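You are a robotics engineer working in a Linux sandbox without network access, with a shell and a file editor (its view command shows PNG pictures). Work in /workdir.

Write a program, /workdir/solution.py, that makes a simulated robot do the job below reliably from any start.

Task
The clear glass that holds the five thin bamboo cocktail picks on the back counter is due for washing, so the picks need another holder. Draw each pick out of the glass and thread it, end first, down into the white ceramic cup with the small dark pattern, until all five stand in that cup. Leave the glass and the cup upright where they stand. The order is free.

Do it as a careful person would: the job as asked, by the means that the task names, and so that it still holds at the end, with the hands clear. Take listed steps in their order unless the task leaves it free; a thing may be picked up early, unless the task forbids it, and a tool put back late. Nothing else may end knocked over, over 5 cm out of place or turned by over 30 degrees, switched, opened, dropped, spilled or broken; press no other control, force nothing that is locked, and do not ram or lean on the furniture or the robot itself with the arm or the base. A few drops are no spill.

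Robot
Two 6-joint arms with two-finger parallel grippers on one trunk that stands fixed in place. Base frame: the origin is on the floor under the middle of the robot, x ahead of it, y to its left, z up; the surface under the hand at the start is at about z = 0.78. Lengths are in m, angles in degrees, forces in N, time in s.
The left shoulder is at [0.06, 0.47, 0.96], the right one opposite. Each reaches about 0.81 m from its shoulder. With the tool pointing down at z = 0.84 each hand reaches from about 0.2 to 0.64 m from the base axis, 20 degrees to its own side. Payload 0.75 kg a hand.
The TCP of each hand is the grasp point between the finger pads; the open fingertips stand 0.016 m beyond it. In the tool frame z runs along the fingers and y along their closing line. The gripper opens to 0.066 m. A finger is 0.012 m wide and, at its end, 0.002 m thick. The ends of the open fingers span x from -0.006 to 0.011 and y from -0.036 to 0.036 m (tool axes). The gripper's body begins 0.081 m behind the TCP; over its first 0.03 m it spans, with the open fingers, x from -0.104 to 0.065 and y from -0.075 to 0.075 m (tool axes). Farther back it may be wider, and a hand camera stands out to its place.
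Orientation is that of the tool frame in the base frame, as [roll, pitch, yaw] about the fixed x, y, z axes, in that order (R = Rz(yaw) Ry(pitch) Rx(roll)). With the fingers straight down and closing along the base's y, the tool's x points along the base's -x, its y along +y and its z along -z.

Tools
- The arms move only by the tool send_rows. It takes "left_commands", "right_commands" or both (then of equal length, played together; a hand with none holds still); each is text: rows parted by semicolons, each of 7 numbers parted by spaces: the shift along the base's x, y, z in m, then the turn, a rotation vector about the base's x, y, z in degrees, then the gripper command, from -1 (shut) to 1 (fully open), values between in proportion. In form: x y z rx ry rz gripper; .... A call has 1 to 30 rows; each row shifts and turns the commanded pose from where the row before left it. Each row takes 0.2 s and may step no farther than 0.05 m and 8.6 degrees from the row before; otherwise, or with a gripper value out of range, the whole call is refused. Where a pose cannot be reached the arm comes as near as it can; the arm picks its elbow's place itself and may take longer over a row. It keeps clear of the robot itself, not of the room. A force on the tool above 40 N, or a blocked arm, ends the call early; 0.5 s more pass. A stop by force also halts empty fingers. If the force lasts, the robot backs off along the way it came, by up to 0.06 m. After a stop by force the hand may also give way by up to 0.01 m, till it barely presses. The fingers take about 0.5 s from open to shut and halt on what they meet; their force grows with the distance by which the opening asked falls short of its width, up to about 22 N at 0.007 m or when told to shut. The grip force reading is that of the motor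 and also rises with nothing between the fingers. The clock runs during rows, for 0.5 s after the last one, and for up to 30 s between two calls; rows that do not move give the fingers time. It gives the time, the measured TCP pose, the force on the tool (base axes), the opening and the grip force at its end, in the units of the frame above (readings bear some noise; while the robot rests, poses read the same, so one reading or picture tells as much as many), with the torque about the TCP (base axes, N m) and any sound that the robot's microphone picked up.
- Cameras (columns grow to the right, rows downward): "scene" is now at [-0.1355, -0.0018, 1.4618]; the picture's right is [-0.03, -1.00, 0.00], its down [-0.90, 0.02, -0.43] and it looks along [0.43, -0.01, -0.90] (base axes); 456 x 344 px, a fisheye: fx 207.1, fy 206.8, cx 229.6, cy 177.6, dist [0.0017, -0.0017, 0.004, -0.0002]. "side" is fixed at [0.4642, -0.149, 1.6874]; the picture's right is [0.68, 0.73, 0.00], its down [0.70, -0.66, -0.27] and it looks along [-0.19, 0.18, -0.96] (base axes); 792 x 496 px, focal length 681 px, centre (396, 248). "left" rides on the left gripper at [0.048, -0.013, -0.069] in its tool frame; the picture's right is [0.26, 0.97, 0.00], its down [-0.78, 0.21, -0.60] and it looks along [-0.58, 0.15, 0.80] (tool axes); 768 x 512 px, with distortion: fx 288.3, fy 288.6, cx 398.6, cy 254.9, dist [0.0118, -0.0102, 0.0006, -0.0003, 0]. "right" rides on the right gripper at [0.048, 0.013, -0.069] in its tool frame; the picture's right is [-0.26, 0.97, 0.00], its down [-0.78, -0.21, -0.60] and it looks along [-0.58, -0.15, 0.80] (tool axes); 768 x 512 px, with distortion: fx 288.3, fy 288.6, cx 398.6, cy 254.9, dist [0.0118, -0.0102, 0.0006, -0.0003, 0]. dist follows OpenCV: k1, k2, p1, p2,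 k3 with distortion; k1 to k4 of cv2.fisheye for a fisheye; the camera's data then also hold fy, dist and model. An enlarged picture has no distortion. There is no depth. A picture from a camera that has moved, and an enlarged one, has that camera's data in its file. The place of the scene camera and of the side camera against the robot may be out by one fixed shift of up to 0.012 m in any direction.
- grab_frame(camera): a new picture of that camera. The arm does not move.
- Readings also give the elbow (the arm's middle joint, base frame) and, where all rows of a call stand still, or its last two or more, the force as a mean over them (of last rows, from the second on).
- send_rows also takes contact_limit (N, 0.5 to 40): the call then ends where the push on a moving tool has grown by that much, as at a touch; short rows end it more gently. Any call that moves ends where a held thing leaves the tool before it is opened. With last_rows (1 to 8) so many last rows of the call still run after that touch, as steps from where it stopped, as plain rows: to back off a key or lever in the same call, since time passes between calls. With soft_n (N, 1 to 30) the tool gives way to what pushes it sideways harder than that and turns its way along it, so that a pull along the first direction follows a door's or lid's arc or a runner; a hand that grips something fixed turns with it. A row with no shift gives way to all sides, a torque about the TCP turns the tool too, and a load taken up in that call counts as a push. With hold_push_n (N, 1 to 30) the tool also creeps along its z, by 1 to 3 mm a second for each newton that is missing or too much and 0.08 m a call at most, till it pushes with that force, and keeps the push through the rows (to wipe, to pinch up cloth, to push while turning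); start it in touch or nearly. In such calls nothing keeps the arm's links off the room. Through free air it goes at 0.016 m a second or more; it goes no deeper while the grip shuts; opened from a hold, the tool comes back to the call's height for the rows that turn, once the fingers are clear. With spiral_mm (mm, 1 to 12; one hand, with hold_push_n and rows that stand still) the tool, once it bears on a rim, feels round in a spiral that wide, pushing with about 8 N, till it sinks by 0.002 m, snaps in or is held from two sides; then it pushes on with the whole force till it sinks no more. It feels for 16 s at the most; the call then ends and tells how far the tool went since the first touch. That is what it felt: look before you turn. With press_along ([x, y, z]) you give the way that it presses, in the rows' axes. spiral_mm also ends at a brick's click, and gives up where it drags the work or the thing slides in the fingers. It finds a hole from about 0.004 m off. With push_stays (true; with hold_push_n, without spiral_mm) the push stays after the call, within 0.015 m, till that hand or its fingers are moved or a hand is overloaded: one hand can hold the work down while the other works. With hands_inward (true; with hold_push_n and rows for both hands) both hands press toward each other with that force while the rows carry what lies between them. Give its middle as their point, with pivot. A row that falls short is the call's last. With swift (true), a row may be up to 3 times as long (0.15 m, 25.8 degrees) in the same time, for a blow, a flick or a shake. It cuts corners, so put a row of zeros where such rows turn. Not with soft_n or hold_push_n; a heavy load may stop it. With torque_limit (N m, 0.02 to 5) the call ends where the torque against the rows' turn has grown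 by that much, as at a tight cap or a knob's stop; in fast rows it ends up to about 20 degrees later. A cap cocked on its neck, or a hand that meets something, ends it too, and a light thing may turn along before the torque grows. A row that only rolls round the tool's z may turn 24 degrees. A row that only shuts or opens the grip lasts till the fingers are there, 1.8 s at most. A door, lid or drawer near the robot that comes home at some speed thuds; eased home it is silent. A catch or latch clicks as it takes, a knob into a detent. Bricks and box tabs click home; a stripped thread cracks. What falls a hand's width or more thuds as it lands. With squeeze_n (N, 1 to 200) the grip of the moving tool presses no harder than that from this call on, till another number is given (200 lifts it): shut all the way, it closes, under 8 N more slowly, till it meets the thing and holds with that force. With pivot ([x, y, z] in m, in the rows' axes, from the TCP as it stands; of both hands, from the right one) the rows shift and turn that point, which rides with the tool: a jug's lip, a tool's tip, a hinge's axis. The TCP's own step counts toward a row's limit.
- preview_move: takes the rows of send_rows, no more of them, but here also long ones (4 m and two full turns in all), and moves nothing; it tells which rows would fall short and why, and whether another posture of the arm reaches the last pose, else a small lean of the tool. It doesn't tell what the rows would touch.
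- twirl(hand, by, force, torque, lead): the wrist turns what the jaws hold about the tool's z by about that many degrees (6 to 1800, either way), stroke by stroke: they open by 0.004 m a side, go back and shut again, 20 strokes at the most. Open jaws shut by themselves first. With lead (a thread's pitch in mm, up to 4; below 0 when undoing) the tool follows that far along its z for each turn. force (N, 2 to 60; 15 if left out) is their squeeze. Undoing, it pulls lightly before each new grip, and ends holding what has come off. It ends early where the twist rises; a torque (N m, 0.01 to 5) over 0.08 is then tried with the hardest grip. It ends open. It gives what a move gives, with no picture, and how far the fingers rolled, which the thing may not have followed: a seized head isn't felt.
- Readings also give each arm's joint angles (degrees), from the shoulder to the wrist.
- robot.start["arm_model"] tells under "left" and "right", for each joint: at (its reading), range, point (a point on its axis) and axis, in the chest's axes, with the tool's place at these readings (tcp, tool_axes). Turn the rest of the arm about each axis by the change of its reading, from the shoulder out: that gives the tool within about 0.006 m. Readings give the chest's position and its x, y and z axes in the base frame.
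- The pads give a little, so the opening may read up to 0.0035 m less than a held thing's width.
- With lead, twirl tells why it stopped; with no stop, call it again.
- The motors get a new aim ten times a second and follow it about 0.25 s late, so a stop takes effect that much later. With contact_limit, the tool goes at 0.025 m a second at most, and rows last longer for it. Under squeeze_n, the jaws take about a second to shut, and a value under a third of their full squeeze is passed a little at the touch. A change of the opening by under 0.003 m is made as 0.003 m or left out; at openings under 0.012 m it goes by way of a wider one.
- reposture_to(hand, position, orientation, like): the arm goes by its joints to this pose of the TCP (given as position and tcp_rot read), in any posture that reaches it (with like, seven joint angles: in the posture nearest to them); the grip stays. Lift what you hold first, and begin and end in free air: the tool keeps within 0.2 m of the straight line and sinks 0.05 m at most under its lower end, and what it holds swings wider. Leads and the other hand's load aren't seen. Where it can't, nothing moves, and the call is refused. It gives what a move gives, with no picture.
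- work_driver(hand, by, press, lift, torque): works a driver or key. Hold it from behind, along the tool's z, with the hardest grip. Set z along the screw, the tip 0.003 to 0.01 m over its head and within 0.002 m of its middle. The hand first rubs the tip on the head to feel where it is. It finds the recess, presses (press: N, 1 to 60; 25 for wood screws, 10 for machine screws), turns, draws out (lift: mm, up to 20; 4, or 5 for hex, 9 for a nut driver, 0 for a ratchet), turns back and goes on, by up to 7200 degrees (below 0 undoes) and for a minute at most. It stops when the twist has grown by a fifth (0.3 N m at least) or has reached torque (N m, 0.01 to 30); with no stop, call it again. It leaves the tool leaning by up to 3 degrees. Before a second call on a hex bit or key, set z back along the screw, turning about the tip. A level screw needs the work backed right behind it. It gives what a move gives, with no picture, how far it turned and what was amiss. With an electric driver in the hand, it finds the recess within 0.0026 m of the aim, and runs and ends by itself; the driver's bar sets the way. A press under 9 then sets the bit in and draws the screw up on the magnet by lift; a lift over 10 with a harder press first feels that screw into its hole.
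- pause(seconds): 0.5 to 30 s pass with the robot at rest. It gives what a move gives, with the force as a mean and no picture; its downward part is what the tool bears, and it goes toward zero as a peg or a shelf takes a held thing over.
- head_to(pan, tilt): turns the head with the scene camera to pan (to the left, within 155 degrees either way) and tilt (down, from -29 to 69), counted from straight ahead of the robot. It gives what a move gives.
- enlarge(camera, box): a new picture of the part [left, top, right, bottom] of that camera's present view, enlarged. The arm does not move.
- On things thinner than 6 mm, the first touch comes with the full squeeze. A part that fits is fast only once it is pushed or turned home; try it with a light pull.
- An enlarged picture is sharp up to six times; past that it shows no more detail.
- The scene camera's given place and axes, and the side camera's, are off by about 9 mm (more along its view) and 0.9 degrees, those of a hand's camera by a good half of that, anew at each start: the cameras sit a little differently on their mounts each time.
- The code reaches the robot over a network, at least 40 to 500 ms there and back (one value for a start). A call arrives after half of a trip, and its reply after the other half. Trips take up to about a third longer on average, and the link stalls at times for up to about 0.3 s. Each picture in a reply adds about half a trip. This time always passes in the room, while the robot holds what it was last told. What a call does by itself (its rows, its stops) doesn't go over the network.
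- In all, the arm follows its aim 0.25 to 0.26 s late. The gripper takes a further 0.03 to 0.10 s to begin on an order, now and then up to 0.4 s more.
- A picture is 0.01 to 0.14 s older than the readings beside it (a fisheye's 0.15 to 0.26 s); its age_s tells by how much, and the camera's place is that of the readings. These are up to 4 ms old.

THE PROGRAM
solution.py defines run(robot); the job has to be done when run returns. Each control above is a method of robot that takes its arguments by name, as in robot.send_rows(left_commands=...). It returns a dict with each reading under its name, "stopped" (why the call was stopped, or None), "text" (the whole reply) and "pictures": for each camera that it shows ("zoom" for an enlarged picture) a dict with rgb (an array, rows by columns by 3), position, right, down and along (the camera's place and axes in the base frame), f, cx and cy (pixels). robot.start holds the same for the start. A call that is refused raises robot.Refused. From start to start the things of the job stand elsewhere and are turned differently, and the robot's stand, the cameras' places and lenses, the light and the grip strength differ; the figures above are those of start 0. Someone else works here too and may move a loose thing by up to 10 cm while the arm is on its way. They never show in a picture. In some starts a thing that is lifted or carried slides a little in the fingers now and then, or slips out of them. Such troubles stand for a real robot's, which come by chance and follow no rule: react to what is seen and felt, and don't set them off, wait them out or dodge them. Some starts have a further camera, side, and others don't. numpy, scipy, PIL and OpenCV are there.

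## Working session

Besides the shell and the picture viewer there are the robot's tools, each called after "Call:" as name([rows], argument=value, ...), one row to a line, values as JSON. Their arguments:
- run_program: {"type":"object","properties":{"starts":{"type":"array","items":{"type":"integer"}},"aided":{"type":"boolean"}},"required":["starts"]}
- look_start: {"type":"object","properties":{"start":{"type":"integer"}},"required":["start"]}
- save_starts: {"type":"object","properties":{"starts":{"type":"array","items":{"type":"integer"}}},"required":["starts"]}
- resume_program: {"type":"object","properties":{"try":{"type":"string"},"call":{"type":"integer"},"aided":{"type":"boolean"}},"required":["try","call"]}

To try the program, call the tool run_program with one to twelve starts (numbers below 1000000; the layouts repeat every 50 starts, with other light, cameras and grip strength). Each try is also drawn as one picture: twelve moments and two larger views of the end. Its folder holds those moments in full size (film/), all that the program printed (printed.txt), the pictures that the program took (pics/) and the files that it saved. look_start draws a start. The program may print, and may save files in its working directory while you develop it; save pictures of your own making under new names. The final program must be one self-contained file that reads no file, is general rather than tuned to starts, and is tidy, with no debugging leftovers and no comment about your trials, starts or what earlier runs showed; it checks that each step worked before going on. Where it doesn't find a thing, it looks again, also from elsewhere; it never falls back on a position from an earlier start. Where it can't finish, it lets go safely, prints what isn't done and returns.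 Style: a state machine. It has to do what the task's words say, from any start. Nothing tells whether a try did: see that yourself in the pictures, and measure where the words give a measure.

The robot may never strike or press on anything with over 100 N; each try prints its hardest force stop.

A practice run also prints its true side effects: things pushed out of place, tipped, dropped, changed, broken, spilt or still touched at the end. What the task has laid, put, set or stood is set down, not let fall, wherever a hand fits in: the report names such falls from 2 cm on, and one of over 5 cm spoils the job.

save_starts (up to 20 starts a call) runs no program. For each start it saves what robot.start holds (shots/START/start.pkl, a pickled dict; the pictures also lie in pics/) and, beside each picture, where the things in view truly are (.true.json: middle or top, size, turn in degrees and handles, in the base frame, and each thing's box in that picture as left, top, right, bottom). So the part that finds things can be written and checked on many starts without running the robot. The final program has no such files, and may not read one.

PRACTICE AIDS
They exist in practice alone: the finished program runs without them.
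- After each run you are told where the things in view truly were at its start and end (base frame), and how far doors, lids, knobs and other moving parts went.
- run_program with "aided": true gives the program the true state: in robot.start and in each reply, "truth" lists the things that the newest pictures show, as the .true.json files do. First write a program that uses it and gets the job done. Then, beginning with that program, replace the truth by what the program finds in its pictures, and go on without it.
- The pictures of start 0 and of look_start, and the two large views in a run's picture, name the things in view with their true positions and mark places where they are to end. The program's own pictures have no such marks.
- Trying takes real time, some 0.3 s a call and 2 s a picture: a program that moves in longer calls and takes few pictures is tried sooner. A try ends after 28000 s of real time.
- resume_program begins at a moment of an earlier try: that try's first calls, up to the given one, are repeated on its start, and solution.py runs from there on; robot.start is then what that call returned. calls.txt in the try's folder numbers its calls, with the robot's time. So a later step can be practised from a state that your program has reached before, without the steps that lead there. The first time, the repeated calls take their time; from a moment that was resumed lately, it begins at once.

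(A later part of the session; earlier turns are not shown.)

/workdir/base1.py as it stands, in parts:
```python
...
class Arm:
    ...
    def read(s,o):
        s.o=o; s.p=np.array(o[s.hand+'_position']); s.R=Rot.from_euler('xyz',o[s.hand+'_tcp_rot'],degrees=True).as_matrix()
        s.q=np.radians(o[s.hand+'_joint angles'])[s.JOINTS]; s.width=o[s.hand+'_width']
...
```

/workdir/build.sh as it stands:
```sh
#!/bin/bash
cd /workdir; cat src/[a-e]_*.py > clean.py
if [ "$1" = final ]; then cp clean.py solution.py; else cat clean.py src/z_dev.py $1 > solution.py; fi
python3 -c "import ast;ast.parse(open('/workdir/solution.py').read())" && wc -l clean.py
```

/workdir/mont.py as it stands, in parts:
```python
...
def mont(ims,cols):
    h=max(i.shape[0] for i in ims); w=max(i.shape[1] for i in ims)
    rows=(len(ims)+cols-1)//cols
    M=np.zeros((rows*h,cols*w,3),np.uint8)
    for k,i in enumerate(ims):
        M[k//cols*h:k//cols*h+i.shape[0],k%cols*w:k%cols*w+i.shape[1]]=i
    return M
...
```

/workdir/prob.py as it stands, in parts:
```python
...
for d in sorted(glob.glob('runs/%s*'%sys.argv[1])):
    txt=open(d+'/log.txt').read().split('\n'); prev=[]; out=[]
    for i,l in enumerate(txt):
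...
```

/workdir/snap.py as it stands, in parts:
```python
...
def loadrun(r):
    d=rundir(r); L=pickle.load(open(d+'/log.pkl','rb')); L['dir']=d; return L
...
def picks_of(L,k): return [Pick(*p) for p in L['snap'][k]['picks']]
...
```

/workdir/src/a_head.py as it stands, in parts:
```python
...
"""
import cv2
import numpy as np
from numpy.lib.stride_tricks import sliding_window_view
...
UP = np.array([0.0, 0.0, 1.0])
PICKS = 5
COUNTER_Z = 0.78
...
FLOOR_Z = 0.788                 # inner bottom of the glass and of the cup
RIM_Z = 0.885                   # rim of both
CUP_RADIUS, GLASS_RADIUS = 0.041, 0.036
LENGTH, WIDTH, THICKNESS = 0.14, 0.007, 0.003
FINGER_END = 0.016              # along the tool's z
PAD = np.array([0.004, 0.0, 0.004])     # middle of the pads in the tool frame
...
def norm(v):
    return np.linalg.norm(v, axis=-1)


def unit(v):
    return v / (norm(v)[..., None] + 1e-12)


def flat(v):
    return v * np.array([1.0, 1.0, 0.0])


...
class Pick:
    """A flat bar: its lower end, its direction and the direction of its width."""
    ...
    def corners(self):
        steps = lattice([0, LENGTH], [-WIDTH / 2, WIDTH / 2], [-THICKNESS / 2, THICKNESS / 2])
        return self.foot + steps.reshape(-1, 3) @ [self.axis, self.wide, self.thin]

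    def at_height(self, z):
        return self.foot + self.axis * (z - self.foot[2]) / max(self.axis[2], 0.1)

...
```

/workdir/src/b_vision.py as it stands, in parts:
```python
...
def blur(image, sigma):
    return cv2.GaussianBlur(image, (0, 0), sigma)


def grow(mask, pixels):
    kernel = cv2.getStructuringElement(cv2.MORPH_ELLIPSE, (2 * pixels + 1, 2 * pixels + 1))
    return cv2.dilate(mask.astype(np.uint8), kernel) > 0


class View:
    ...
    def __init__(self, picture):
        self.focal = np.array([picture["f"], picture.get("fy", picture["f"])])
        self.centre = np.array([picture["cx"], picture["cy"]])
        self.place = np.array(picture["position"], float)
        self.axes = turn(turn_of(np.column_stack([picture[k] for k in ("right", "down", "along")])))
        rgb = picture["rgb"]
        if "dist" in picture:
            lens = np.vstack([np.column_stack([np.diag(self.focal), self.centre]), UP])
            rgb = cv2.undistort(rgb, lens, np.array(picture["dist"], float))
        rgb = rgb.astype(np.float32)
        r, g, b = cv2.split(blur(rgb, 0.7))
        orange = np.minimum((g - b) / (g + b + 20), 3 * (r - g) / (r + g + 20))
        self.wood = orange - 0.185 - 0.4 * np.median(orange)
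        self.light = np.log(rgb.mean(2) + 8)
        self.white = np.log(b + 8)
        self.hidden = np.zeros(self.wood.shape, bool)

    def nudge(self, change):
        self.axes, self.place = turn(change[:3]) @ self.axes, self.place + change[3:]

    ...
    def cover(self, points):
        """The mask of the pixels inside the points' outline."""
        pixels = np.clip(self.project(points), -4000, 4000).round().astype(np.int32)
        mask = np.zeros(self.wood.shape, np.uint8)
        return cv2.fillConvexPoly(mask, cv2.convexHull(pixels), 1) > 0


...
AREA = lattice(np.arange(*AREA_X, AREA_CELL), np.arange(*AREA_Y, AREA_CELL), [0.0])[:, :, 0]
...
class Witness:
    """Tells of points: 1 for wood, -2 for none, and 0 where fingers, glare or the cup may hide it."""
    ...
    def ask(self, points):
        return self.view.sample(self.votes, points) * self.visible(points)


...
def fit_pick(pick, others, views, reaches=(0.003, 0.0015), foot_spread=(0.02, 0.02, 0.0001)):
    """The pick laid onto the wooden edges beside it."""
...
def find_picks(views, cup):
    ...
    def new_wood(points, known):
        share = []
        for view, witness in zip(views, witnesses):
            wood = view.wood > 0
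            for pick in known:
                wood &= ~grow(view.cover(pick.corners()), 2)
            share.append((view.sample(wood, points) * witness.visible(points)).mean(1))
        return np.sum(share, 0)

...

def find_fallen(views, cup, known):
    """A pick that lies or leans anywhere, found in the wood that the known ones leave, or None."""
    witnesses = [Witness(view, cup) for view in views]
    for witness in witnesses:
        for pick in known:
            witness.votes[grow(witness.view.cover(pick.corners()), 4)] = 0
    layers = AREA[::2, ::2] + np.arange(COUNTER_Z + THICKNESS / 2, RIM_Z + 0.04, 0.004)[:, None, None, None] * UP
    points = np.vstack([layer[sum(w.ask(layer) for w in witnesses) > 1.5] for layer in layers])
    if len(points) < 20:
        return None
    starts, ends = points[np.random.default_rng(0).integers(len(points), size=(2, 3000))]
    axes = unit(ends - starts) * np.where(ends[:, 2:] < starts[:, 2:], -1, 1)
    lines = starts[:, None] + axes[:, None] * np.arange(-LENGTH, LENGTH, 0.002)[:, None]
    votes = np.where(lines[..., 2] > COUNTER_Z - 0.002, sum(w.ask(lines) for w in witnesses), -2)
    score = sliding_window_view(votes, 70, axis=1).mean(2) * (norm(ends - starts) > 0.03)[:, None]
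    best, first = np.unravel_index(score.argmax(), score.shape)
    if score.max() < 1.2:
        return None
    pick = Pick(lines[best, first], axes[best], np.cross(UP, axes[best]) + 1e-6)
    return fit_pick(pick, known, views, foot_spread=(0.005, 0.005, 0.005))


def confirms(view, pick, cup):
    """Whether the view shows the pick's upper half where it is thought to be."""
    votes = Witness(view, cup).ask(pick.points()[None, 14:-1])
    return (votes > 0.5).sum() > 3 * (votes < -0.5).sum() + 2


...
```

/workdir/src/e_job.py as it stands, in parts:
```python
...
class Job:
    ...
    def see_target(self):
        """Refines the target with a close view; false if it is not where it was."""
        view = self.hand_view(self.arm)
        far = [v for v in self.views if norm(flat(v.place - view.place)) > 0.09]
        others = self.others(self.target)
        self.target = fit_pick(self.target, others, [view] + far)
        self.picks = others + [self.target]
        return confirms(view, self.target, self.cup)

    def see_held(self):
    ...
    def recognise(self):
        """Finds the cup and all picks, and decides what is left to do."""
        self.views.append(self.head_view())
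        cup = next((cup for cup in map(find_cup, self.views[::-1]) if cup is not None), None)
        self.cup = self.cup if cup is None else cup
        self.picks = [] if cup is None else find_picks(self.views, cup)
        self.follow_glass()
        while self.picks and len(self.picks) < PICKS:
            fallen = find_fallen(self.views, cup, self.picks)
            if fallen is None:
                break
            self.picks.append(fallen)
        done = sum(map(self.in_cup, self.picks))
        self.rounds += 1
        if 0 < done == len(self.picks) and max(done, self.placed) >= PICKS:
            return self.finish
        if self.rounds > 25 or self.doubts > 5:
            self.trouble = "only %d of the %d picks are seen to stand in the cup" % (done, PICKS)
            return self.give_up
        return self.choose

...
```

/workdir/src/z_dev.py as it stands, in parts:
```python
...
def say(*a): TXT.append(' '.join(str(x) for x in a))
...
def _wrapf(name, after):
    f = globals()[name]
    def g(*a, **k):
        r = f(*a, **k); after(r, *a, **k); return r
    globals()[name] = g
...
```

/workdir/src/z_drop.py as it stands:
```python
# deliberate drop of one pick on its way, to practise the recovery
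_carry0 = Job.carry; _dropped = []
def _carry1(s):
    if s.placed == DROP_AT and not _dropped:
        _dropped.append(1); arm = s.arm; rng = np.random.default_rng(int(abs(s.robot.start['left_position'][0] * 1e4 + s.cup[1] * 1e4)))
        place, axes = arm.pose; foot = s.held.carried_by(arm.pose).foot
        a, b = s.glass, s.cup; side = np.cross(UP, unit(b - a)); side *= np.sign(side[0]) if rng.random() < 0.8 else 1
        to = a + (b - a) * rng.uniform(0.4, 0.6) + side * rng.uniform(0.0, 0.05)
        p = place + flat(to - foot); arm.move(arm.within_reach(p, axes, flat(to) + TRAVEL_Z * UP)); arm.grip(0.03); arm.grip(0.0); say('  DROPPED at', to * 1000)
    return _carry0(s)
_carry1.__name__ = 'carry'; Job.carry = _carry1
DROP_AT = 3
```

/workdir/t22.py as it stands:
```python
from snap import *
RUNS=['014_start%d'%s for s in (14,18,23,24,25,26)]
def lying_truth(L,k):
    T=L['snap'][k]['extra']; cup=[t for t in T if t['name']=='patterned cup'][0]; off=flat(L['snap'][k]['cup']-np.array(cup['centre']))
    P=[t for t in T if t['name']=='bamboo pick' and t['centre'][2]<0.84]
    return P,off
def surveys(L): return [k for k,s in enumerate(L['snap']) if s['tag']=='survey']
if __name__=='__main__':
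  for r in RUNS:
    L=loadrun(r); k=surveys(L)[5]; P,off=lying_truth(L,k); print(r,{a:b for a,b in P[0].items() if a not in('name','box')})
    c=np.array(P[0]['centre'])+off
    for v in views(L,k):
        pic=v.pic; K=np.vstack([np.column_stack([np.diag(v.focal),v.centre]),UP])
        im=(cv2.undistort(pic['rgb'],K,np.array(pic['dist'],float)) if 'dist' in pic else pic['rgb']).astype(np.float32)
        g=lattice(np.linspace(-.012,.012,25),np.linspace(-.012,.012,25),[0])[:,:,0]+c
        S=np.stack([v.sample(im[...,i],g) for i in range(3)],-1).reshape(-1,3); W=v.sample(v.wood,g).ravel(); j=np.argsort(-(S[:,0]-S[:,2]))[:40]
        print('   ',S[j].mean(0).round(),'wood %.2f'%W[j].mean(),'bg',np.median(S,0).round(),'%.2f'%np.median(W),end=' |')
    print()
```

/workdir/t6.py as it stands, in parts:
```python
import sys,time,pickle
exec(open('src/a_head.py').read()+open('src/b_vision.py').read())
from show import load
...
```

```bash
cd /workdir && python3 - <<'EOF'
def sub(p,a,b):
    s=open(p).read(); assert s.count(a)==1,(p,a,s.count(a)); open(p,'w').write(s.replace(a,b))
p='src/b_vision.py'
sub('src/a_head.py','import cv2\n','import copy\n\nimport cv2\n')
sub(p,'''        orange = np.minimum((g - b) / (g + b + 20), 3 * (r - g) / (r + g + 20))
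        self.wood = orange - 0.185 - 0.4 * np.median(orange)
''','''        yellow, red = (g - b) / (g + b + 20), (r - g) / (r + g + 20)
        orange = np.minimum(yellow, 3 * red)
        self.wood = orange - 0.185 - 0.4 * np.median(orange)
        self.pale = np.minimum(yellow, red + 0.13) - 0.09 - 0.5 * np.median(yellow)
''')
sub(p,'''    def nudge(self, change):''','''    def for_fallen(self):
        """This view with the paler colour as wood that a pick has when the light falls on its face."""
        view = copy.copy(self)
        view.wood = self.pale
        return view

    def nudge(self, change):''')
s=open(p).read(); a=s.index("def find_fallen("); b=s.index("def confirms(")
s=s[:a]+'''def find_fallen(views, cup, known):
    """A pick that lies or leans somewhere, found as a thin pale bar beside the known ones, or None."""
    views = [view.for_fallen() for view in views]
    witnesses = [Witness(view, cup) for view in views]
    for view, witness in zip(views, witnesses):
        wide = grow(~grow(~grow(view.wood > 0, 2), 11), 14)
        witness.votes[np.any([wide] + [grow(view.cover(pick.corners()), 4) for pick in known], 0)] = 0
    layers = AREA[::2, ::2] + np.arange(COUNTER_Z + THICKNESS / 2, RIM_Z + 0.04, 0.004)[:, None, None, None] * UP
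    points = np.vstack([layer[sum(w.ask(layer) for w in witnesses) > 1.5] for layer in layers])
    if len(points) < 20:
        return None
    starts, ends = points[np.random.default_rng(0).integers(len(points), size=(2, 4000))]
    axes = unit(ends - starts) * np.where(ends[:, 2:] < starts[:, 2:], -1, 1)
    lines = starts[:, None] + axes[:, None] * np.arange(-LENGTH, LENGTH, 0.002)[:, None]
    votes = np.where(lines[..., 2] > COUNTER_Z - 0.002, sum(w.ask(lines) for w in witnesses), -2)
    score = sliding_window_view(votes, 70, axis=1).mean(2) * (norm(ends - starts) > 0.03)[:, None]
    best, first = np.unravel_index(score.argmax(), score.shape)
    print('      score %.2f pts %d' % (score.max(), len(points)), end=' ')
    if score.max() < 0.2:
        return None
    pick = Pick(lines[best, first], axes[best], np.cross(UP, axes[best]) + 1e-6)
    return fit_pick(pick, known, views, foot_spread=(0.005, 0.005, 0.005))


'''+s[b:]
open(p,'w').write(s)
EOF
./build.sh; cat > t23.py <<'EOF'
from t22 import *
import time
for r in (sys.argv[1:] or RUNS):
    L=loadrun(r); print(r)
    for k in surveys(L)[2:9]:
        P,off=lying_truth(L,k); V=views(L,k); cup=L['snap'][k]['cup']; known=[p for p in picks_of(L,k) if p.stands and abs(p.foot[2]-FLOOR_Z)<0.003]
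        t=time.time(); p=find_fallen(V,cup,known); t=time.time()-t
        if p is None: print('none','truth',len(P),'%.1fs'%t); continue
        c=(p.foot+p.top)/2
        if P:
            d=c-np.array(P[0]['centre'])-off; print('err along %.0f across %.0f z %.1f tilt %.0f/%d footz %.1f widez %.1f'%(1000*d@p.axis,1000*d@unit(np.cross(UP,p.axis)),1000*d[2],np.degrees(np.arccos(p.axis[2])),P[0]['tilt'],1000*p.foot[2],p.wide[2]),'%.1fs'%t)
        else: print('GHOST',p.foot*1000,p.top*1000)
EOF
python3 t23.py
```

```text
1107 clean.py
014_start14
      score 2.14 pts 18178 GHOST [ 280.  -260.4  777.1] [ 274.5 -120.6  779.3]
      score 2.14 pts 17078 GHOST [ 274.3 -258.9  783.5] [ 247.7 -129.1  828.7]
      score 5.00 pts 14023 err along -8 across 1 z -0.1 tilt 91/90 footz 782.5 widez -0.2 0.7s
      score 5.00 pts 21050 err along -14 across 1 z 0.2 tilt 91/90 footz 782.0 widez 0.3 0.7s
      score 5.00 pts 15252 err along 5 across -1 z 2.1 tilt 89/90 footz 781.6 widez -0.5 0.7s
      score 4.99 pts 15603 err along -12 across 3 z -0.5 tilt 90/90 footz 780.9 widez -1.0 0.7s
      score 5.00 pts 21087 err along -16 across -0 z -0.5 tilt 88/90 footz 778.2 widez 0.3 0.7s
014_start18
      score 2.02 pts 7865 GHOST [446.7 295.2 787.8] [371.  252.3 897.5]
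      score 2.20 pts 8186 GHOST [453.6 294.7 784.2] [382.3 238.5 890.7]
      score 2.35 pts 7156 err along -52 across -326 z 62.0 tilt 34/90 footz 787.0 widez 0.1 0.7s
      score 3.20 pts 9584 err along -5 across 4 z -5.0 tilt 87/90 footz 773.8 widez -0.9 0.7s
      score 2.41 pts 6789 err along -7 across 3 z -1.2 tilt 91/90 footz 782.9 widez 1.0 0.7s
      score 3.35 pts 9498 err along 7 across -5 z -3.2 tilt 93/90 footz 783.7 widez 0.5 0.7s
      score 3.49 pts 9855 err along -9 across 4 z -5.7 tilt 87/90 footz 773.2 widez 0.8 0.7s
014_start23
      score 0.78 pts 365 GHOST [559.5 169.3 778.3] [515.9  81.  877.8]
      score 1.08 pts 574 GHOST [ 335.7 -264.4  776.4] [ 264.2 -219.3  888. ]
      score 3.46 pts 2418 err along -2 across -5 z 4.9 tilt 90/90 footz 786.4 widez 0.9 0.7s
      score 4.62 pts 2993 err along 5 across -3 z -1.5 tilt 90/90 footz 779.9 widez -0.2 0.7s
      score 3.42 pts 2316 err along -1 across -4 z -0.1 tilt 92/90 footz 782.9 widez 0.9 0.7s
      score 3.65 pts 2131 err along 6 across -3 z 1.0 tilt 88/90 footz 779.4 widez 1.0 0.7s
014_start24
      score 2.01 pts 3381 GHOST [ 705.4 -150.5  858.1] [604.4 -82.7 927.2]
      score 2.00 pts 3484 GHOST [669.6 -87.3 835.5] [662.8 -86.9 975.4]
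      score 5.00 pts 9126 err along -3 across 2 z -4.0 tilt 93/84 footz 789.9 widez -0.3 0.7s
      score 4.00 pts 9352 err along -10 across 2 z -1.2 tilt 91/84 footz 790.0 widez -0.2 0.7s
      score 5.00 pts 8708 err along -4 across 1 z -2.9 tilt 90/84 footz 786.6 widez -0.2 0.7s
      score 3.90 pts 10156 err along 1 across 1 z -1.4 tilt 94/84 footz 793.1 widez 0.7 0.7s
      score 4.00 pts 8630 err along 9 across -1 z -2.0 tilt 88/84 footz 784.9 widez 0.0 0.7s
014_start25
      score 1.71 pts 4685 GHOST [ 335.1 -263.7  786.8] [ 302.9 -136.7  836.2]
      score 1.71 pts 4136 GHOST [ 333.3 -171.4  785.7] [ 324.1 -309.9  803.9]
      score 3.26 pts 3375 err along -0 across 1 z 7.2 tilt 85/90 footz 781.7 widez 0.6 0.7s
      score 3.02 pts 7073 err along -2 across 0 z 2.2 tilt 89/90 footz 781.4 widez 0.4 0.7s
      score 3.52 pts 2879 err along 3 across -1 z 3.6 tilt 91/90 footz 786.2 widez 0.6 0.7s
      score 3.21 pts 5344 err along 5 across -2 z -0.2 tilt 89/90 footz 779.6 widez 0.1 0.7s
      score 3.03 pts 6124 err along 3 across 2 z 4.6 tilt 86/90 footz 781.0 widez 0.8 0.7s
014_start26
      score 1.28 pts 1333 GHOST [347.5 320.1 801.9] [346.6 181.  817.8]
      score 1.58 pts 1029 GHOST [344.9  58.2 786.1] [354.  -36.9 888.5]
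      score 2.89 pts 3713 err along -4 across -7 z -0.4 tilt 89/90 footz 779.7 widez 0.8 0.7s
      score 3.02 pts 2894 err along 2 across 1 z 2.4 tilt 92/90 footz 785.5 widez 1.0 0.7s
      score 3.04 pts 3406 err along 2 across 8 z -2.7 tilt 91/90 footz 780.0 widez -0.3 0.7s
```

```bash
cd /workdir && python3 - <<'EOF'
def sub(p,a,b):
    s=open(p).read(); assert s.count(a)==1,(p,a,s.count(a)); open(p,'w').write(s.replace(a,b))
p='src/b_vision.py'
sub(p,'''        yellow, red = (g - b) / (g + b + 20), (r - g) / (r + g + 20)
        orange = np.minimum(yellow, 3 * red)
        self.wood = orange - 0.185 - 0.4 * np.median(orange)
        self.pale = np.minimum(yellow, red + 0.13) - 0.09 - 0.5 * np.median(yellow)
''','''        orange = np.minimum((g - b) / (g + b + 20), 3 * (r - g) / (r + g + 20))
        self.wood = orange - 0.185 - 0.4 * np.median(orange)
        self.yellow = (np.minimum(r, g) - b) / (np.median(g) + 60)
''')
sub(p,'''        """This view with the paler colour as wood that a pick has when the light falls on its face."""
        view = copy.copy(self)
        view.wood = self.pale
''','''        """This view with thin yellow stripes as its wood: a pick that is lit on its face looks pale."""
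        view, size = copy.copy(self), int(0.016 * self.focal[0] / (self.place[2] - COUNTER_Z))
        view.wood = cv2.morphologyEx(self.yellow, cv2.MORPH_TOPHAT, np.ones((size, size), np.uint8)) - 0.13
''')
sub(p,'''        wide = grow(~grow(~grow(view.wood > 0, 2), 11), 14)
        witness.votes[np.any([wide] + [grow(view.cover(pick.corners()), 4) for pick in known], 0)] = 0
''','''        for pick in known:
            witness.votes[grow(view.cover(pick.corners()), 4)] = 0
''')
EOF
./build.sh; python3 t23.py; cat > t21.py <<'EOF'
from snap import *
ims=[]
for r,k in (('014_start18',22),('014_start24',21),('014_start25',21)):
    L=loadrun(r); V=views(L,k)
    for v in (V[1],V[2],V[4]):
        pic=v.pic; K=np.vstack([np.column_stack([np.diag(v.focal),v.centre]),UP])
        im=(cv2.undistort(pic['rgb'],K,np.array(pic['dist'],float)) if 'dist' in pic else pic['rgb'])[:,:,::-1].copy()
        im[v.for_fallen().wood>0]=(255,0,255)
        ims.append(cv2.resize(im,(480,320),interpolation=cv2.INTER_AREA))
cv2.imwrite('v/a.png',mont(ims,3))
EOF
python3 t21.py
```

```text
1106 clean.py
014_start14
      score 1.38 pts 149 GHOST [ 761.3 -335.4  885.2] [ 654.6 -246.1  900.3]
      score 1.54 pts 169 GHOST [423.4 290.4 823.1] [345.2 240.1 927.8]
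      score 5.00 pts 3210 err along -16 across 1 z 5.6 tilt 88/90 footz 784.1 widez 0.3 0.7s
      score 5.00 pts 5054 err along -13 across -1 z 2.7 tilt 88/90 footz 781.1 widez 0.3 0.7s
      score 5.00 pts 3270 err along -13 across -1 z 2.1 tilt 88/90 footz 780.1 widez 0.3 0.7s
      score 5.00 pts 2379 err along 6 across 0 z 0.9 tilt 87/90 footz 778.2 widez 0.8 0.7s
      score 5.00 pts 4945 err along 5 across -2 z 3.9 tilt 86/90 footz 780.6 widez -0.8 0.7s
014_start18
      score -0.00 pts 156 none truth 0 0.6s
      score -0.00 pts 124 none truth 0 0.6s
      score 3.31 pts 1633 err along 8 across -3 z -2.1 tilt 85/90 footz 775.1 widez 0.8 0.7s
      score 4.32 pts 1620 err along 12 across -11 z 10.1 tilt 88/90 footz 790.5 widez -0.5 0.7s
      score 3.38 pts 1693 err along 10 across -3 z -2.3 tilt 91/90 footz 782.2 widez -0.9 0.7s
      score 4.78 pts 1123 err along -3 across 6 z -6.4 tilt 89/90 footz 775.9 widez 0.3 0.7s
      score 4.37 pts 1636 err along 10 across -6 z 2.9 tilt 81/90 footz 774.8 widez -0.4 0.7s
014_start23
      score 0.75 pts 136 GHOST [507.3 172.2 787.6] [468.5  87.2 891.9]
      score 0.90 pts 143 GHOST [506.9 170.2 787.8] [468.   84.7 891.5]
      score 3.61 pts 1998 err along -6 across 3 z -0.3 tilt 92/90 footz 782.6 widez 0.2 0.7s
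      score 4.86 pts 3013 err along -8 across 4 z 2.0 tilt 89/90 footz 781.6 widez -0.2 0.7s
      score 3.92 pts 2319 err along -1 across -4 z 3.1 tilt 85/90 footz 778.3 widez -0.3 0.7s
      score 4.29 pts 2263 err along -11 across 6 z 2.7 tilt 90/90 footz 783.7 widez 0.8 0.7s
014_start24
      score 4.01 pts 2125 GHOST [ 742.  -137.4  837.2] [627.  -90.5 901.9]
      score 4.00 pts 1892 GHOST [ 755.5 -262.7  822.1] [ 649.1 -199.5  887.8]
      score 5.00 pts 5221 err along 3 across -0 z -1.2 tilt 86/84 footz 784.5 widez -0.2 0.8s
      score 4.00 pts 6281 err along 4 across -4 z -6.9 tilt 89/84 footz 781.6 widez -0.8 0.7s
      score 5.00 pts 5076 err along -14 across 3 z -4.5 tilt 90/84 footz 785.6 widez 0.7 0.7s
      score 4.00 pts 8322 err along 0 across 3 z -1.1 tilt 89/84 footz 788.0 widez 0.3 0.8s
      score 4.00 pts 6161 err along 2 across -4 z -6.6 tilt 88/84 footz 781.0 widez 0.8 0.7s
014_start25
      score -0.00 pts 89 none truth 0 0.7s
      score -0.00 pts 77 none truth 0 0.7s
      score 3.29 pts 2385 err along -6 across 4 z 0.5 tilt 90/90 footz 782.0 widez 1.0 0.8s
      score 3.07 pts 2427 err along -5 across -5 z 4.3 tilt 96/90 footz 792.3 widez 1.0 0.8s
      score 3.56 pts 2230 err along 2 across 3 z 2.4 tilt 88/90 footz 781.2 widez 0.6 0.8s
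      score 3.30 pts 2787 err along 7 across -6 z -2.4 tilt 95/90 footz 784.3 widez -1.0 0.8s
      score 3.08 pts 2282 err along 4 across 3 z 1.7 tilt 89/90 footz 780.9 widez -0.6 0.8s
014_start26
      score 0.58 pts 185 GHOST [517.5 403.  779.2] [483.1 276.5 828.5]
      score 0.45 pts 121 GHOST [525.2 404.2 778.7] [488.4 277.1 824.2]
      score 3.11 pts 1803 err along 1 across 6 z -1.0 tilt 91/90 footz 781.8 widez -0.1 0.8s
      score 3.12 pts 1803 err along -4 across -4 z 3.5 tilt 89/90 footz 783.4 widez -0.3 0.8s
      score 3.20 pts 1866 err along -1 across 8 z -2.9 tilt 90/90 footz 778.0 widez 0.9 0.7s
```

View /workdir/v/a.png

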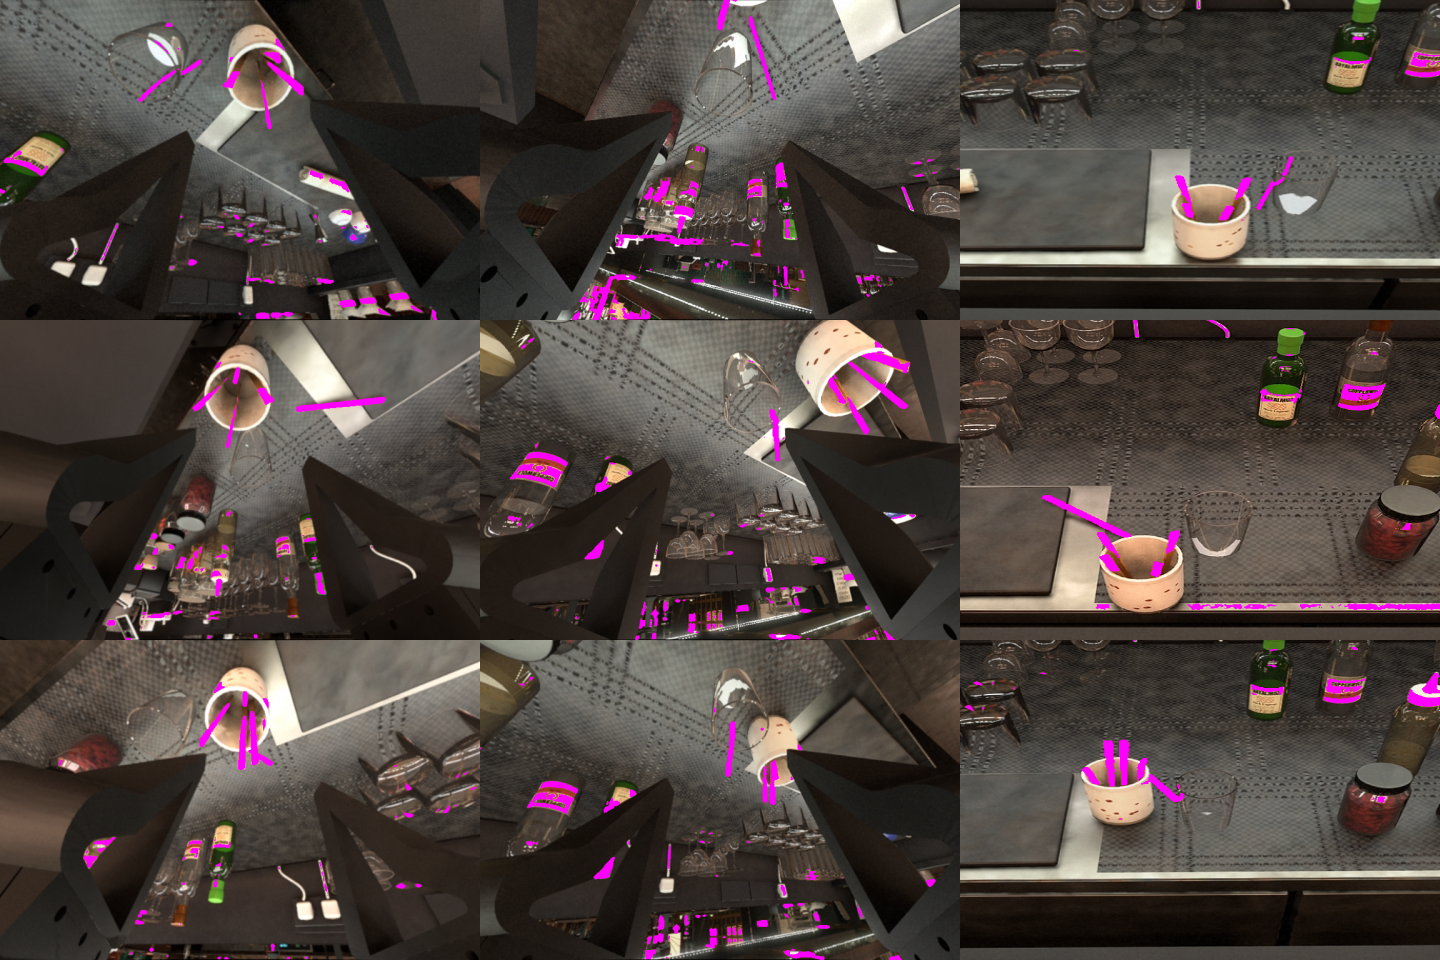

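```bash
cd /workdir && python3 - <<'EOF'
def sub(p,a,b):
    s=open(p).read(); assert s.count(a)==1,(p,a,s.count(a)); open(p,'w').write(s.replace(a,b))
p='src/b_vision.py'
s=open(p).read(); a=s.index("def find_fallen("); b=s.index("def confirms(")
s=s[:a]+'''def find_fallen(views, cup, known):
    """A pick that rests on the counter or across a rim, seen beside the known ones, or None."""
    witnesses = [Witness(view.for_fallen(), cup) for view in views]
    for witness in witnesses:
        for pick in known:
            witness.votes[grow(witness.view.cover(pick.corners()), 4)] = 0
    layers = AREA[::2, ::2] + np.arange(LYING_Z, RIM_Z + 0.04, 0.004)[:, None, None, None] * UP
    points = np.vstack([layer[sum(w.ask(layer) for w in witnesses) > 1.5] for layer in layers])
    if len(points) < 20:
        return None
    starts, ends = points[np.random.default_rng(0).integers(len(points), size=(2, 4000))]
    axes = unit(ends - starts) * np.where(ends[:, 2:] < starts[:, 2:], -1, 1)
    lines = starts[:, None] + axes[:, None] * np.arange(-70, 70)[:, None] * LENGTH / 70
    score = sliding_window_view(sum(w.ask(lines) for w in witnesses), 70, axis=1).mean(2)
    feet, middles = lines[:, :71], lines[:, 35:106]
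    rests = (np.abs(feet[..., 2] - COUNTER_Z - 0.006) < 0.01) | (np.abs(middles[..., 2] - RIM_Z) < 0.012) & (norm(middles - cup) < 0.2)
    score *= rests & (norm(ends - starts) > 0.03)[:, None]
    best, first = np.unravel_index(score.argmax(), score.shape)
    print('      score %.2f pts %d' % (score.max(), len(points)), end=' ')
    return fit_fallen(Pick(feet[best, first], axes[best]), views, cup) if score.max() > 1.8 else None


def fit_fallen(pick, views, cup):
    """The pick laid along the middle of the stripes near it, by a narrowing random search."""
    witnesses = [Witness(view.for_fallen(), cup) for view in views]
    for witness in witnesses:
        view = witness.view
        stripes = np.where(view.hidden, 0.3, view.wood > 0).astype(np.float32)
        witness.votes = blur(stripes, 0.0025 * view.focal[0] / norm(pick.top - view.place)) - 0.3
    ends, random = np.array([pick.foot, pick.top]), np.random.default_rng(0)
    for spread in np.geomspace(0.004, 0.0005, 10):
        trials = ends + random.normal(0, spread, (600, 2, 3))
        trials[..., 2] = np.maximum(trials[..., 2], LYING_Z)
        middles, axes = trials.mean(1), unit(trials[:, 1] - trials[:, 0])
        lines = middles[:, None] + axes[:, None] * np.linspace(-LENGTH / 2, LENGTH / 2, 70)[:, None]
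        score = sum(w.ask(lines) for w in witnesses).mean(1)
        ends = lines[np.argsort(-score)[:20]][:, [0, -1]].mean(0)
    return Pick(ends[0], ends[1] - ends[0], np.cross(UP, ends[1] - ends[0]) + 1e-6)


'''+s[b:]
open(p,'w').write(s)
sub('src/a_head.py','FINGER_END =','LYING_Z = COUNTER_Z + THICKNESS / 2\nFINGER_END =')
EOF
./build.sh; sed -i "s/d=c-np.array(P\[0\]\['centre'\])-off;/d=c-np.array(P[0]['centre'])-off; p=p if p.axis[0]+.3*p.axis[1]>0 else Pick(p.top,-p.axis,p.wide);/" t23.py; python3 t23.py | sed 's/widez.*//'
```

```text
1123 clean.py
014_start14
      score 1.18 pts 149 none truth 0 0.7s
      score 1.28 pts 169 none truth 0 0.6s
      score 5.00 pts 3210 err along 9 across 0 z 0.5 tilt 90/90 footz 781.5 
      score 5.00 pts 5054 err along 9 across 0 z 0.5 tilt 90/90 footz 781.5 
      score 5.00 pts 3270 err along 9 across 0 z 0.5 tilt 90/90 footz 781.5 
      score 5.00 pts 2379 err along 10 across -1 z 0.5 tilt 90/90 footz 781.5 
      score 5.00 pts 4945 err along 9 across -0 z 0.5 tilt 90/90 footz 781.5 
014_start18
      score -0.00 pts 156 none truth 0 0.7s
      score -0.00 pts 124 none truth 0 0.7s
      score 3.31 pts 1633 err along 9 across -3 z -1.4 tilt 90/90 footz 781.5 
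      score 4.32 pts 1620 err along 8 across -4 z -1.5 tilt 90/90 footz 781.5 
      score 3.38 pts 1693 err along 9 across -3 z -1.5 tilt 90/90 footz 781.5 
      score 4.78 pts 1123 err along 7 across -5 z -1.5 tilt 90/90 footz 781.5 
      score 4.37 pts 1636 err along 8 across -4 z -1.5 tilt 90/90 footz 781.5 
014_start23
      score 0.75 pts 136 none truth 0 0.7s
      score 0.90 pts 143 none truth 0 0.8s
      score 3.61 pts 1998 err along 3 across -5 z 0.5 tilt 90/90 footz 781.5 
      score 4.90 pts 3013 err along 4 across -4 z 0.5 tilt 90/90 footz 781.5 
      score 3.92 pts 2319 err along 3 across -5 z 0.8 tilt 90/90 footz 782.0 
      score 4.29 pts 2263 err along 3 across -5 z 1.5 tilt 90/90 footz 782.8 
014_start24
      score 2.88 pts 2125 GHOST [ 749.5 -251.5  794.4] [ 641.4 -201.4  868. ]
      score 3.31 pts 1892 GHOST [ 764.4 -275.4  785.2] [ 660.8 -211.7  854.6]
      score 5.00 pts 5221 err along 1 across -1 z -0.4 tilt 86/84 footz 785.2 
      score 4.00 pts 6281 err along 4 across -2 z -1.6 tilt 85/84 footz 782.2 
      score 5.00 pts 5076 err along 3 across -1 z -0.2 tilt 86/84 footz 785.2 
      score 4.00 pts 8322 err along 2 across -1 z -2.0 tilt 91/84 footz 788.7 
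      score 4.00 pts 6161 err along 4 across -1 z -0.9 tilt 85/84 footz 783.5 
014_start25
      score -0.00 pts 89 none truth 0 0.7s
      score -0.00 pts 77 none truth 0 0.7s
      score 3.29 pts 2385 err along -0 across -1 z 2.0 tilt 91/90 footz 784.5 
      score 3.07 pts 2427 err along 0 across -1 z 2.0 tilt 91/90 footz 784.4 
      score 3.56 pts 2230 err along 0 across -1 z 3.7 tilt 92/90 footz 787.6 
      score 3.30 pts 2787 err along 2 across -1 z 1.0 tilt 90/90 footz 782.6 
      score 3.08 pts 2282 err along -0 across -1 z 2.1 tilt 91/90 footz 784.6 
014_start26
      score 0.58 pts 185 none truth 0 0.8s
      score 0.45 pts 121 none truth 0 0.8s
      score 3.11 pts 1803 err along -1 across -4 z 0.5 tilt 90/90 footz 781.5 
      score 3.12 pts 1803 err along -1 across -4 z 0.6 tilt 90/90 footz 781.6 
      score 3.20 pts 1866 err along -1 across -5 z 0.5 tilt 90/90 footz 781.5 
```

```bash
cd /workdir && python3 - <<'EOF'
def sub(p,a,b):
    s=open(p).read(); assert s.count(a)==1,(p,a,s.count(a)); open(p,'w').write(s.replace(a,b))
p='src/b_vision.py'
sub(p,'''def find_fallen(views, cup, known):
    """A pick that rests on the counter or across a rim, seen beside the known ones, or None."""''','''def find_fallen(views, cup, glass, known):
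    """A pick that lies on the counter or rests on a vessel, seen beside the known ones, or None."""''')
sub(p,'''    feet, middles = lines[:, :71], lines[:, 35:106]
    rests = (np.abs(feet[..., 2] - COUNTER_Z - 0.006) < 0.01) | (np.abs(middles[..., 2] - RIM_Z) < 0.012) & (norm(middles - cup) < 0.2)
    score *= rests & (norm(ends - starts) > 0.03)[:, None]
''','''    feet, tops = lines[:, :71], lines[:, 69:]
    gap = sliding_window_view(np.minimum(norm(flat(lines - cup)), norm(flat(lines - glass))), 70, axis=1).min(2)
    rests = (feet[..., 2] > COUNTER_Z - 0.004) & (gap < np.where(tops[..., 2] < COUNTER_Z + 0.025, 0.2, 0.05))
    score *= rests & (norm(ends - starts) > 0.03)[:, None]
''')
p='src/e_job.py'
sub(p,'''        while self.picks and len(self.picks) < PICKS:
            fallen = find_fallen(self.views, cup, self.picks)
            if fallen is None:
                break
            self.picks.append(fallen)
        done = sum(map(self.in_cup, self.picks))
        self.rounds += 1
        if 0 < done == len(self.picks) and max(done, self.placed) >= PICKS:
            return self.finish
''','''        done = sum(map(self.in_cup, self.picks))
        if cup is not None and self.glass is not None and min(done, self.placed) + len(self.picks) - done < PICKS:
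            self.picks += filter(None, [find_fallen(self.views, cup, self.glass, self.picks)])
        done = sum(map(self.in_cup, self.picks))
        self.rounds += 1
        if 0 < done == len(self.picks) and (max if self.doubts > 1 else min)(done, self.placed) >= PICKS:
            return self.finish
''')
sub(p,'''        return pick.stands and norm(pick.at_height(RIM_Z) - self.cup) < CUP_RADIUS \\
            and norm(flat(pick.foot - self.cup)) < CUP_RADIUS + 0.005
''','''        return pick.stands and norm(flat(pick.at_height(RIM_Z - 0.015) - self.cup)) < CUP_RADIUS
''')
sub(p,'''        self.target = fit_pick(self.target, others, [view] + far)
        self.picks = others + [self.target]
        return confirms(view, self.target, self.cup)
''','''        if self.target.stands:
            self.target = fit_pick(self.target, others, [view] + far)
        else:
            self.target, view = fit_fallen(self.target, [view, view] + far, self.cup), view.for_fallen()
        self.picks = others + [self.target]
        return confirms(view, self.target, self.cup)
''')
EOF
./build.sh; sed -i 's/p=find_fallen(V,cup,known)/p=find_fallen(V,cup,glass_of(L),known)/' t23.py; sed -i '2a def glass_of(L):\n    P=picks_of(L,0); return np.median([p.at_height(RIM_Z)-0.03*unit(flat(p.axis)) for p in P],0)' t23.py; python3 t23.py 014_start24 014_start14| sed 's/widez.*//'
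cat > t24.py <<'EOF'
# ghosts of the fallen finder when nothing has fallen
from t22 import *
for d in sorted(glob.glob('runs/011_*')+glob.glob('runs/010_*')):
    L=loadrun(d[5:]); P=picks_of(L,0); g=np.median([p.at_height(RIM_Z)-0.03*unit(flat(p.axis)) for p in P],0); print(d[5:],end='')
    for k in surveys(L)[-2:]:
        p=find_fallen(views(L,k),L['snap'][k]['cup'],g,picks_of(L,k)); print('' if p is None else ('FOUND',p.foot,p.top),end='')
    print()
EOF
python3 t24.py
```

```text
1124 clean.py
014_start24
      score -0.00 pts 2125 none truth 0 0.8s
      score -0.00 pts 1892 none truth 0 0.7s
      score 5.00 pts 5221 err along 1 across -1 z -0.4 tilt 86/84 footz 785.2 
      score 4.00 pts 6281 err along 4 across -2 z -1.6 tilt 85/84 footz 782.2 
      score 5.00 pts 5076 err along 3 across -1 z -0.2 tilt 86/84 footz 785.2 
      score 4.00 pts 8322 err along 2 across -1 z -2.0 tilt 91/84 footz 788.7 
      score 4.00 pts 6161 err along 4 across -1 z -0.9 tilt 85/84 footz 783.5 
014_start14
      score 1.18 pts 149 none truth 0 0.8s
      score 0.13 pts 169 none truth 0 0.8s
      score 5.00 pts 3210 err along 9 across 0 z 0.5 tilt 90/90 footz 781.5 
      score 5.00 pts 5054 err along 9 across 0 z 0.5 tilt 90/90 footz 781.5 
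      score 5.00 pts 3270 err along 9 across 0 z 0.5 tilt 90/90 footz 781.5 
      score 5.00 pts 2379 err along 10 across -1 z 0.5 tilt 90/90 footz 781.5 
      score 5.00 pts 4945 err along 9 across -0 z 0.5 tilt 90/90 footz 781.5 
010_start0      score -0.00 pts 414       score -0.00 pts 211 
010_start10      score -0.00 pts 153       score 0.77 pts 72 
010_start4      score -0.00 pts 187       score -0.00 pts 149 
010_start5      score -0.00 pts 1486       score -0.00 pts 1428 
010_start6      score -0.00 pts 97       score 0.16 pts 110 
010_start7      score 0.00 pts 34       score 0.43 pts 55 
010_start8      score -0.00 pts 594       score -0.00 pts 446 
010_start9      score -0.00 pts 124       score -0.00 pts 87 
011_start11      score -0.00 pts 1904       score -0.00 pts 1829 
011_start12      score 0.10 pts 77       score -0.00 pts 62 
011_start13      score -0.00 pts 223       score -0.00 pts 225 
011_start14      score 4.04 pts 7134 ('FOUND', array([ 0.4, -0.1,  0.8]), array([ 0.4, -0.1,  0.9]))      score 4.94 pts 9125 ('FOUND', array([ 0.4, -0.1,  0.8]), array([ 0.4, -0.1,  0.9]))
011_start15      score -0.00 pts 901       score -0.00 pts 875 
011_start16      score -0.00 pts 51       score 0.05 pts 70 
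011_start17      score -0.00 pts 141       score -0.00 pts 188 
011_start18      score -0.00 pts 109       score 0.10 pts 61 
011_start19      score 0.58 pts 149       score 0.26 pts 97 
011_start20      score -0.00 pts 102       score -0.00 pts 71 
011_start22      score -0.00 pts 1547       score -0.00 pts 1288 
011_start23      score 0.11 pts 79       score 0.87 pts 149 
```

```bash
cd /workdir && sed -i "/print('      score/d" src/b_vision.py && cat >> src/z_dev.py <<'EOF'
_wrapf('find_fallen', lambda r, *a: say('   fallen', None if r is None else (r.foot * 1000, r.top * 1000)))
EOF
./build.sh src/z_drop.py; cat > after.py <<'EOF'
# log after a marker, compact: python3 after.py RUN MARK [maxlines]
import sys,re,glob
d=sorted(glob.glob('runs/*'+sys.argv[1]))[-1]; T=open(d+'/log.txt').read().split('\n'); i=[k for k,l in enumerate(T) if re.search(sys.argv[2],l)][int(sys.argv[4]) if len(sys.argv)>4 else 0]; n=0; insurvey=False
for l in T[i:]:
    if l[:1].isupper(): insurvey=l.startswith('SURVEY')
    if re.search('cpu|find_cup|support|CUP |^[A-Z]',l) or insurvey and 'False' not in l and 'STOP' not in l: continue
    l=re.sub(r'sag \[.*?\]|twist \[.*?\]|off \[.*?\]','',l); l=re.sub(r'\s+',' ',l)
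    if 'truth' in l: l=' truth '+' '.join('%s%s/%s'%(t[0][0],t[1],t[2]) for t in eval(l[6:]) if t[0]!='bambo' or (t[2] or 0)>36)
    print(l[:170]); n+=1
    if n>=int(sys.argv[3]): break
EOF
```

```text
1123 clean.py
```

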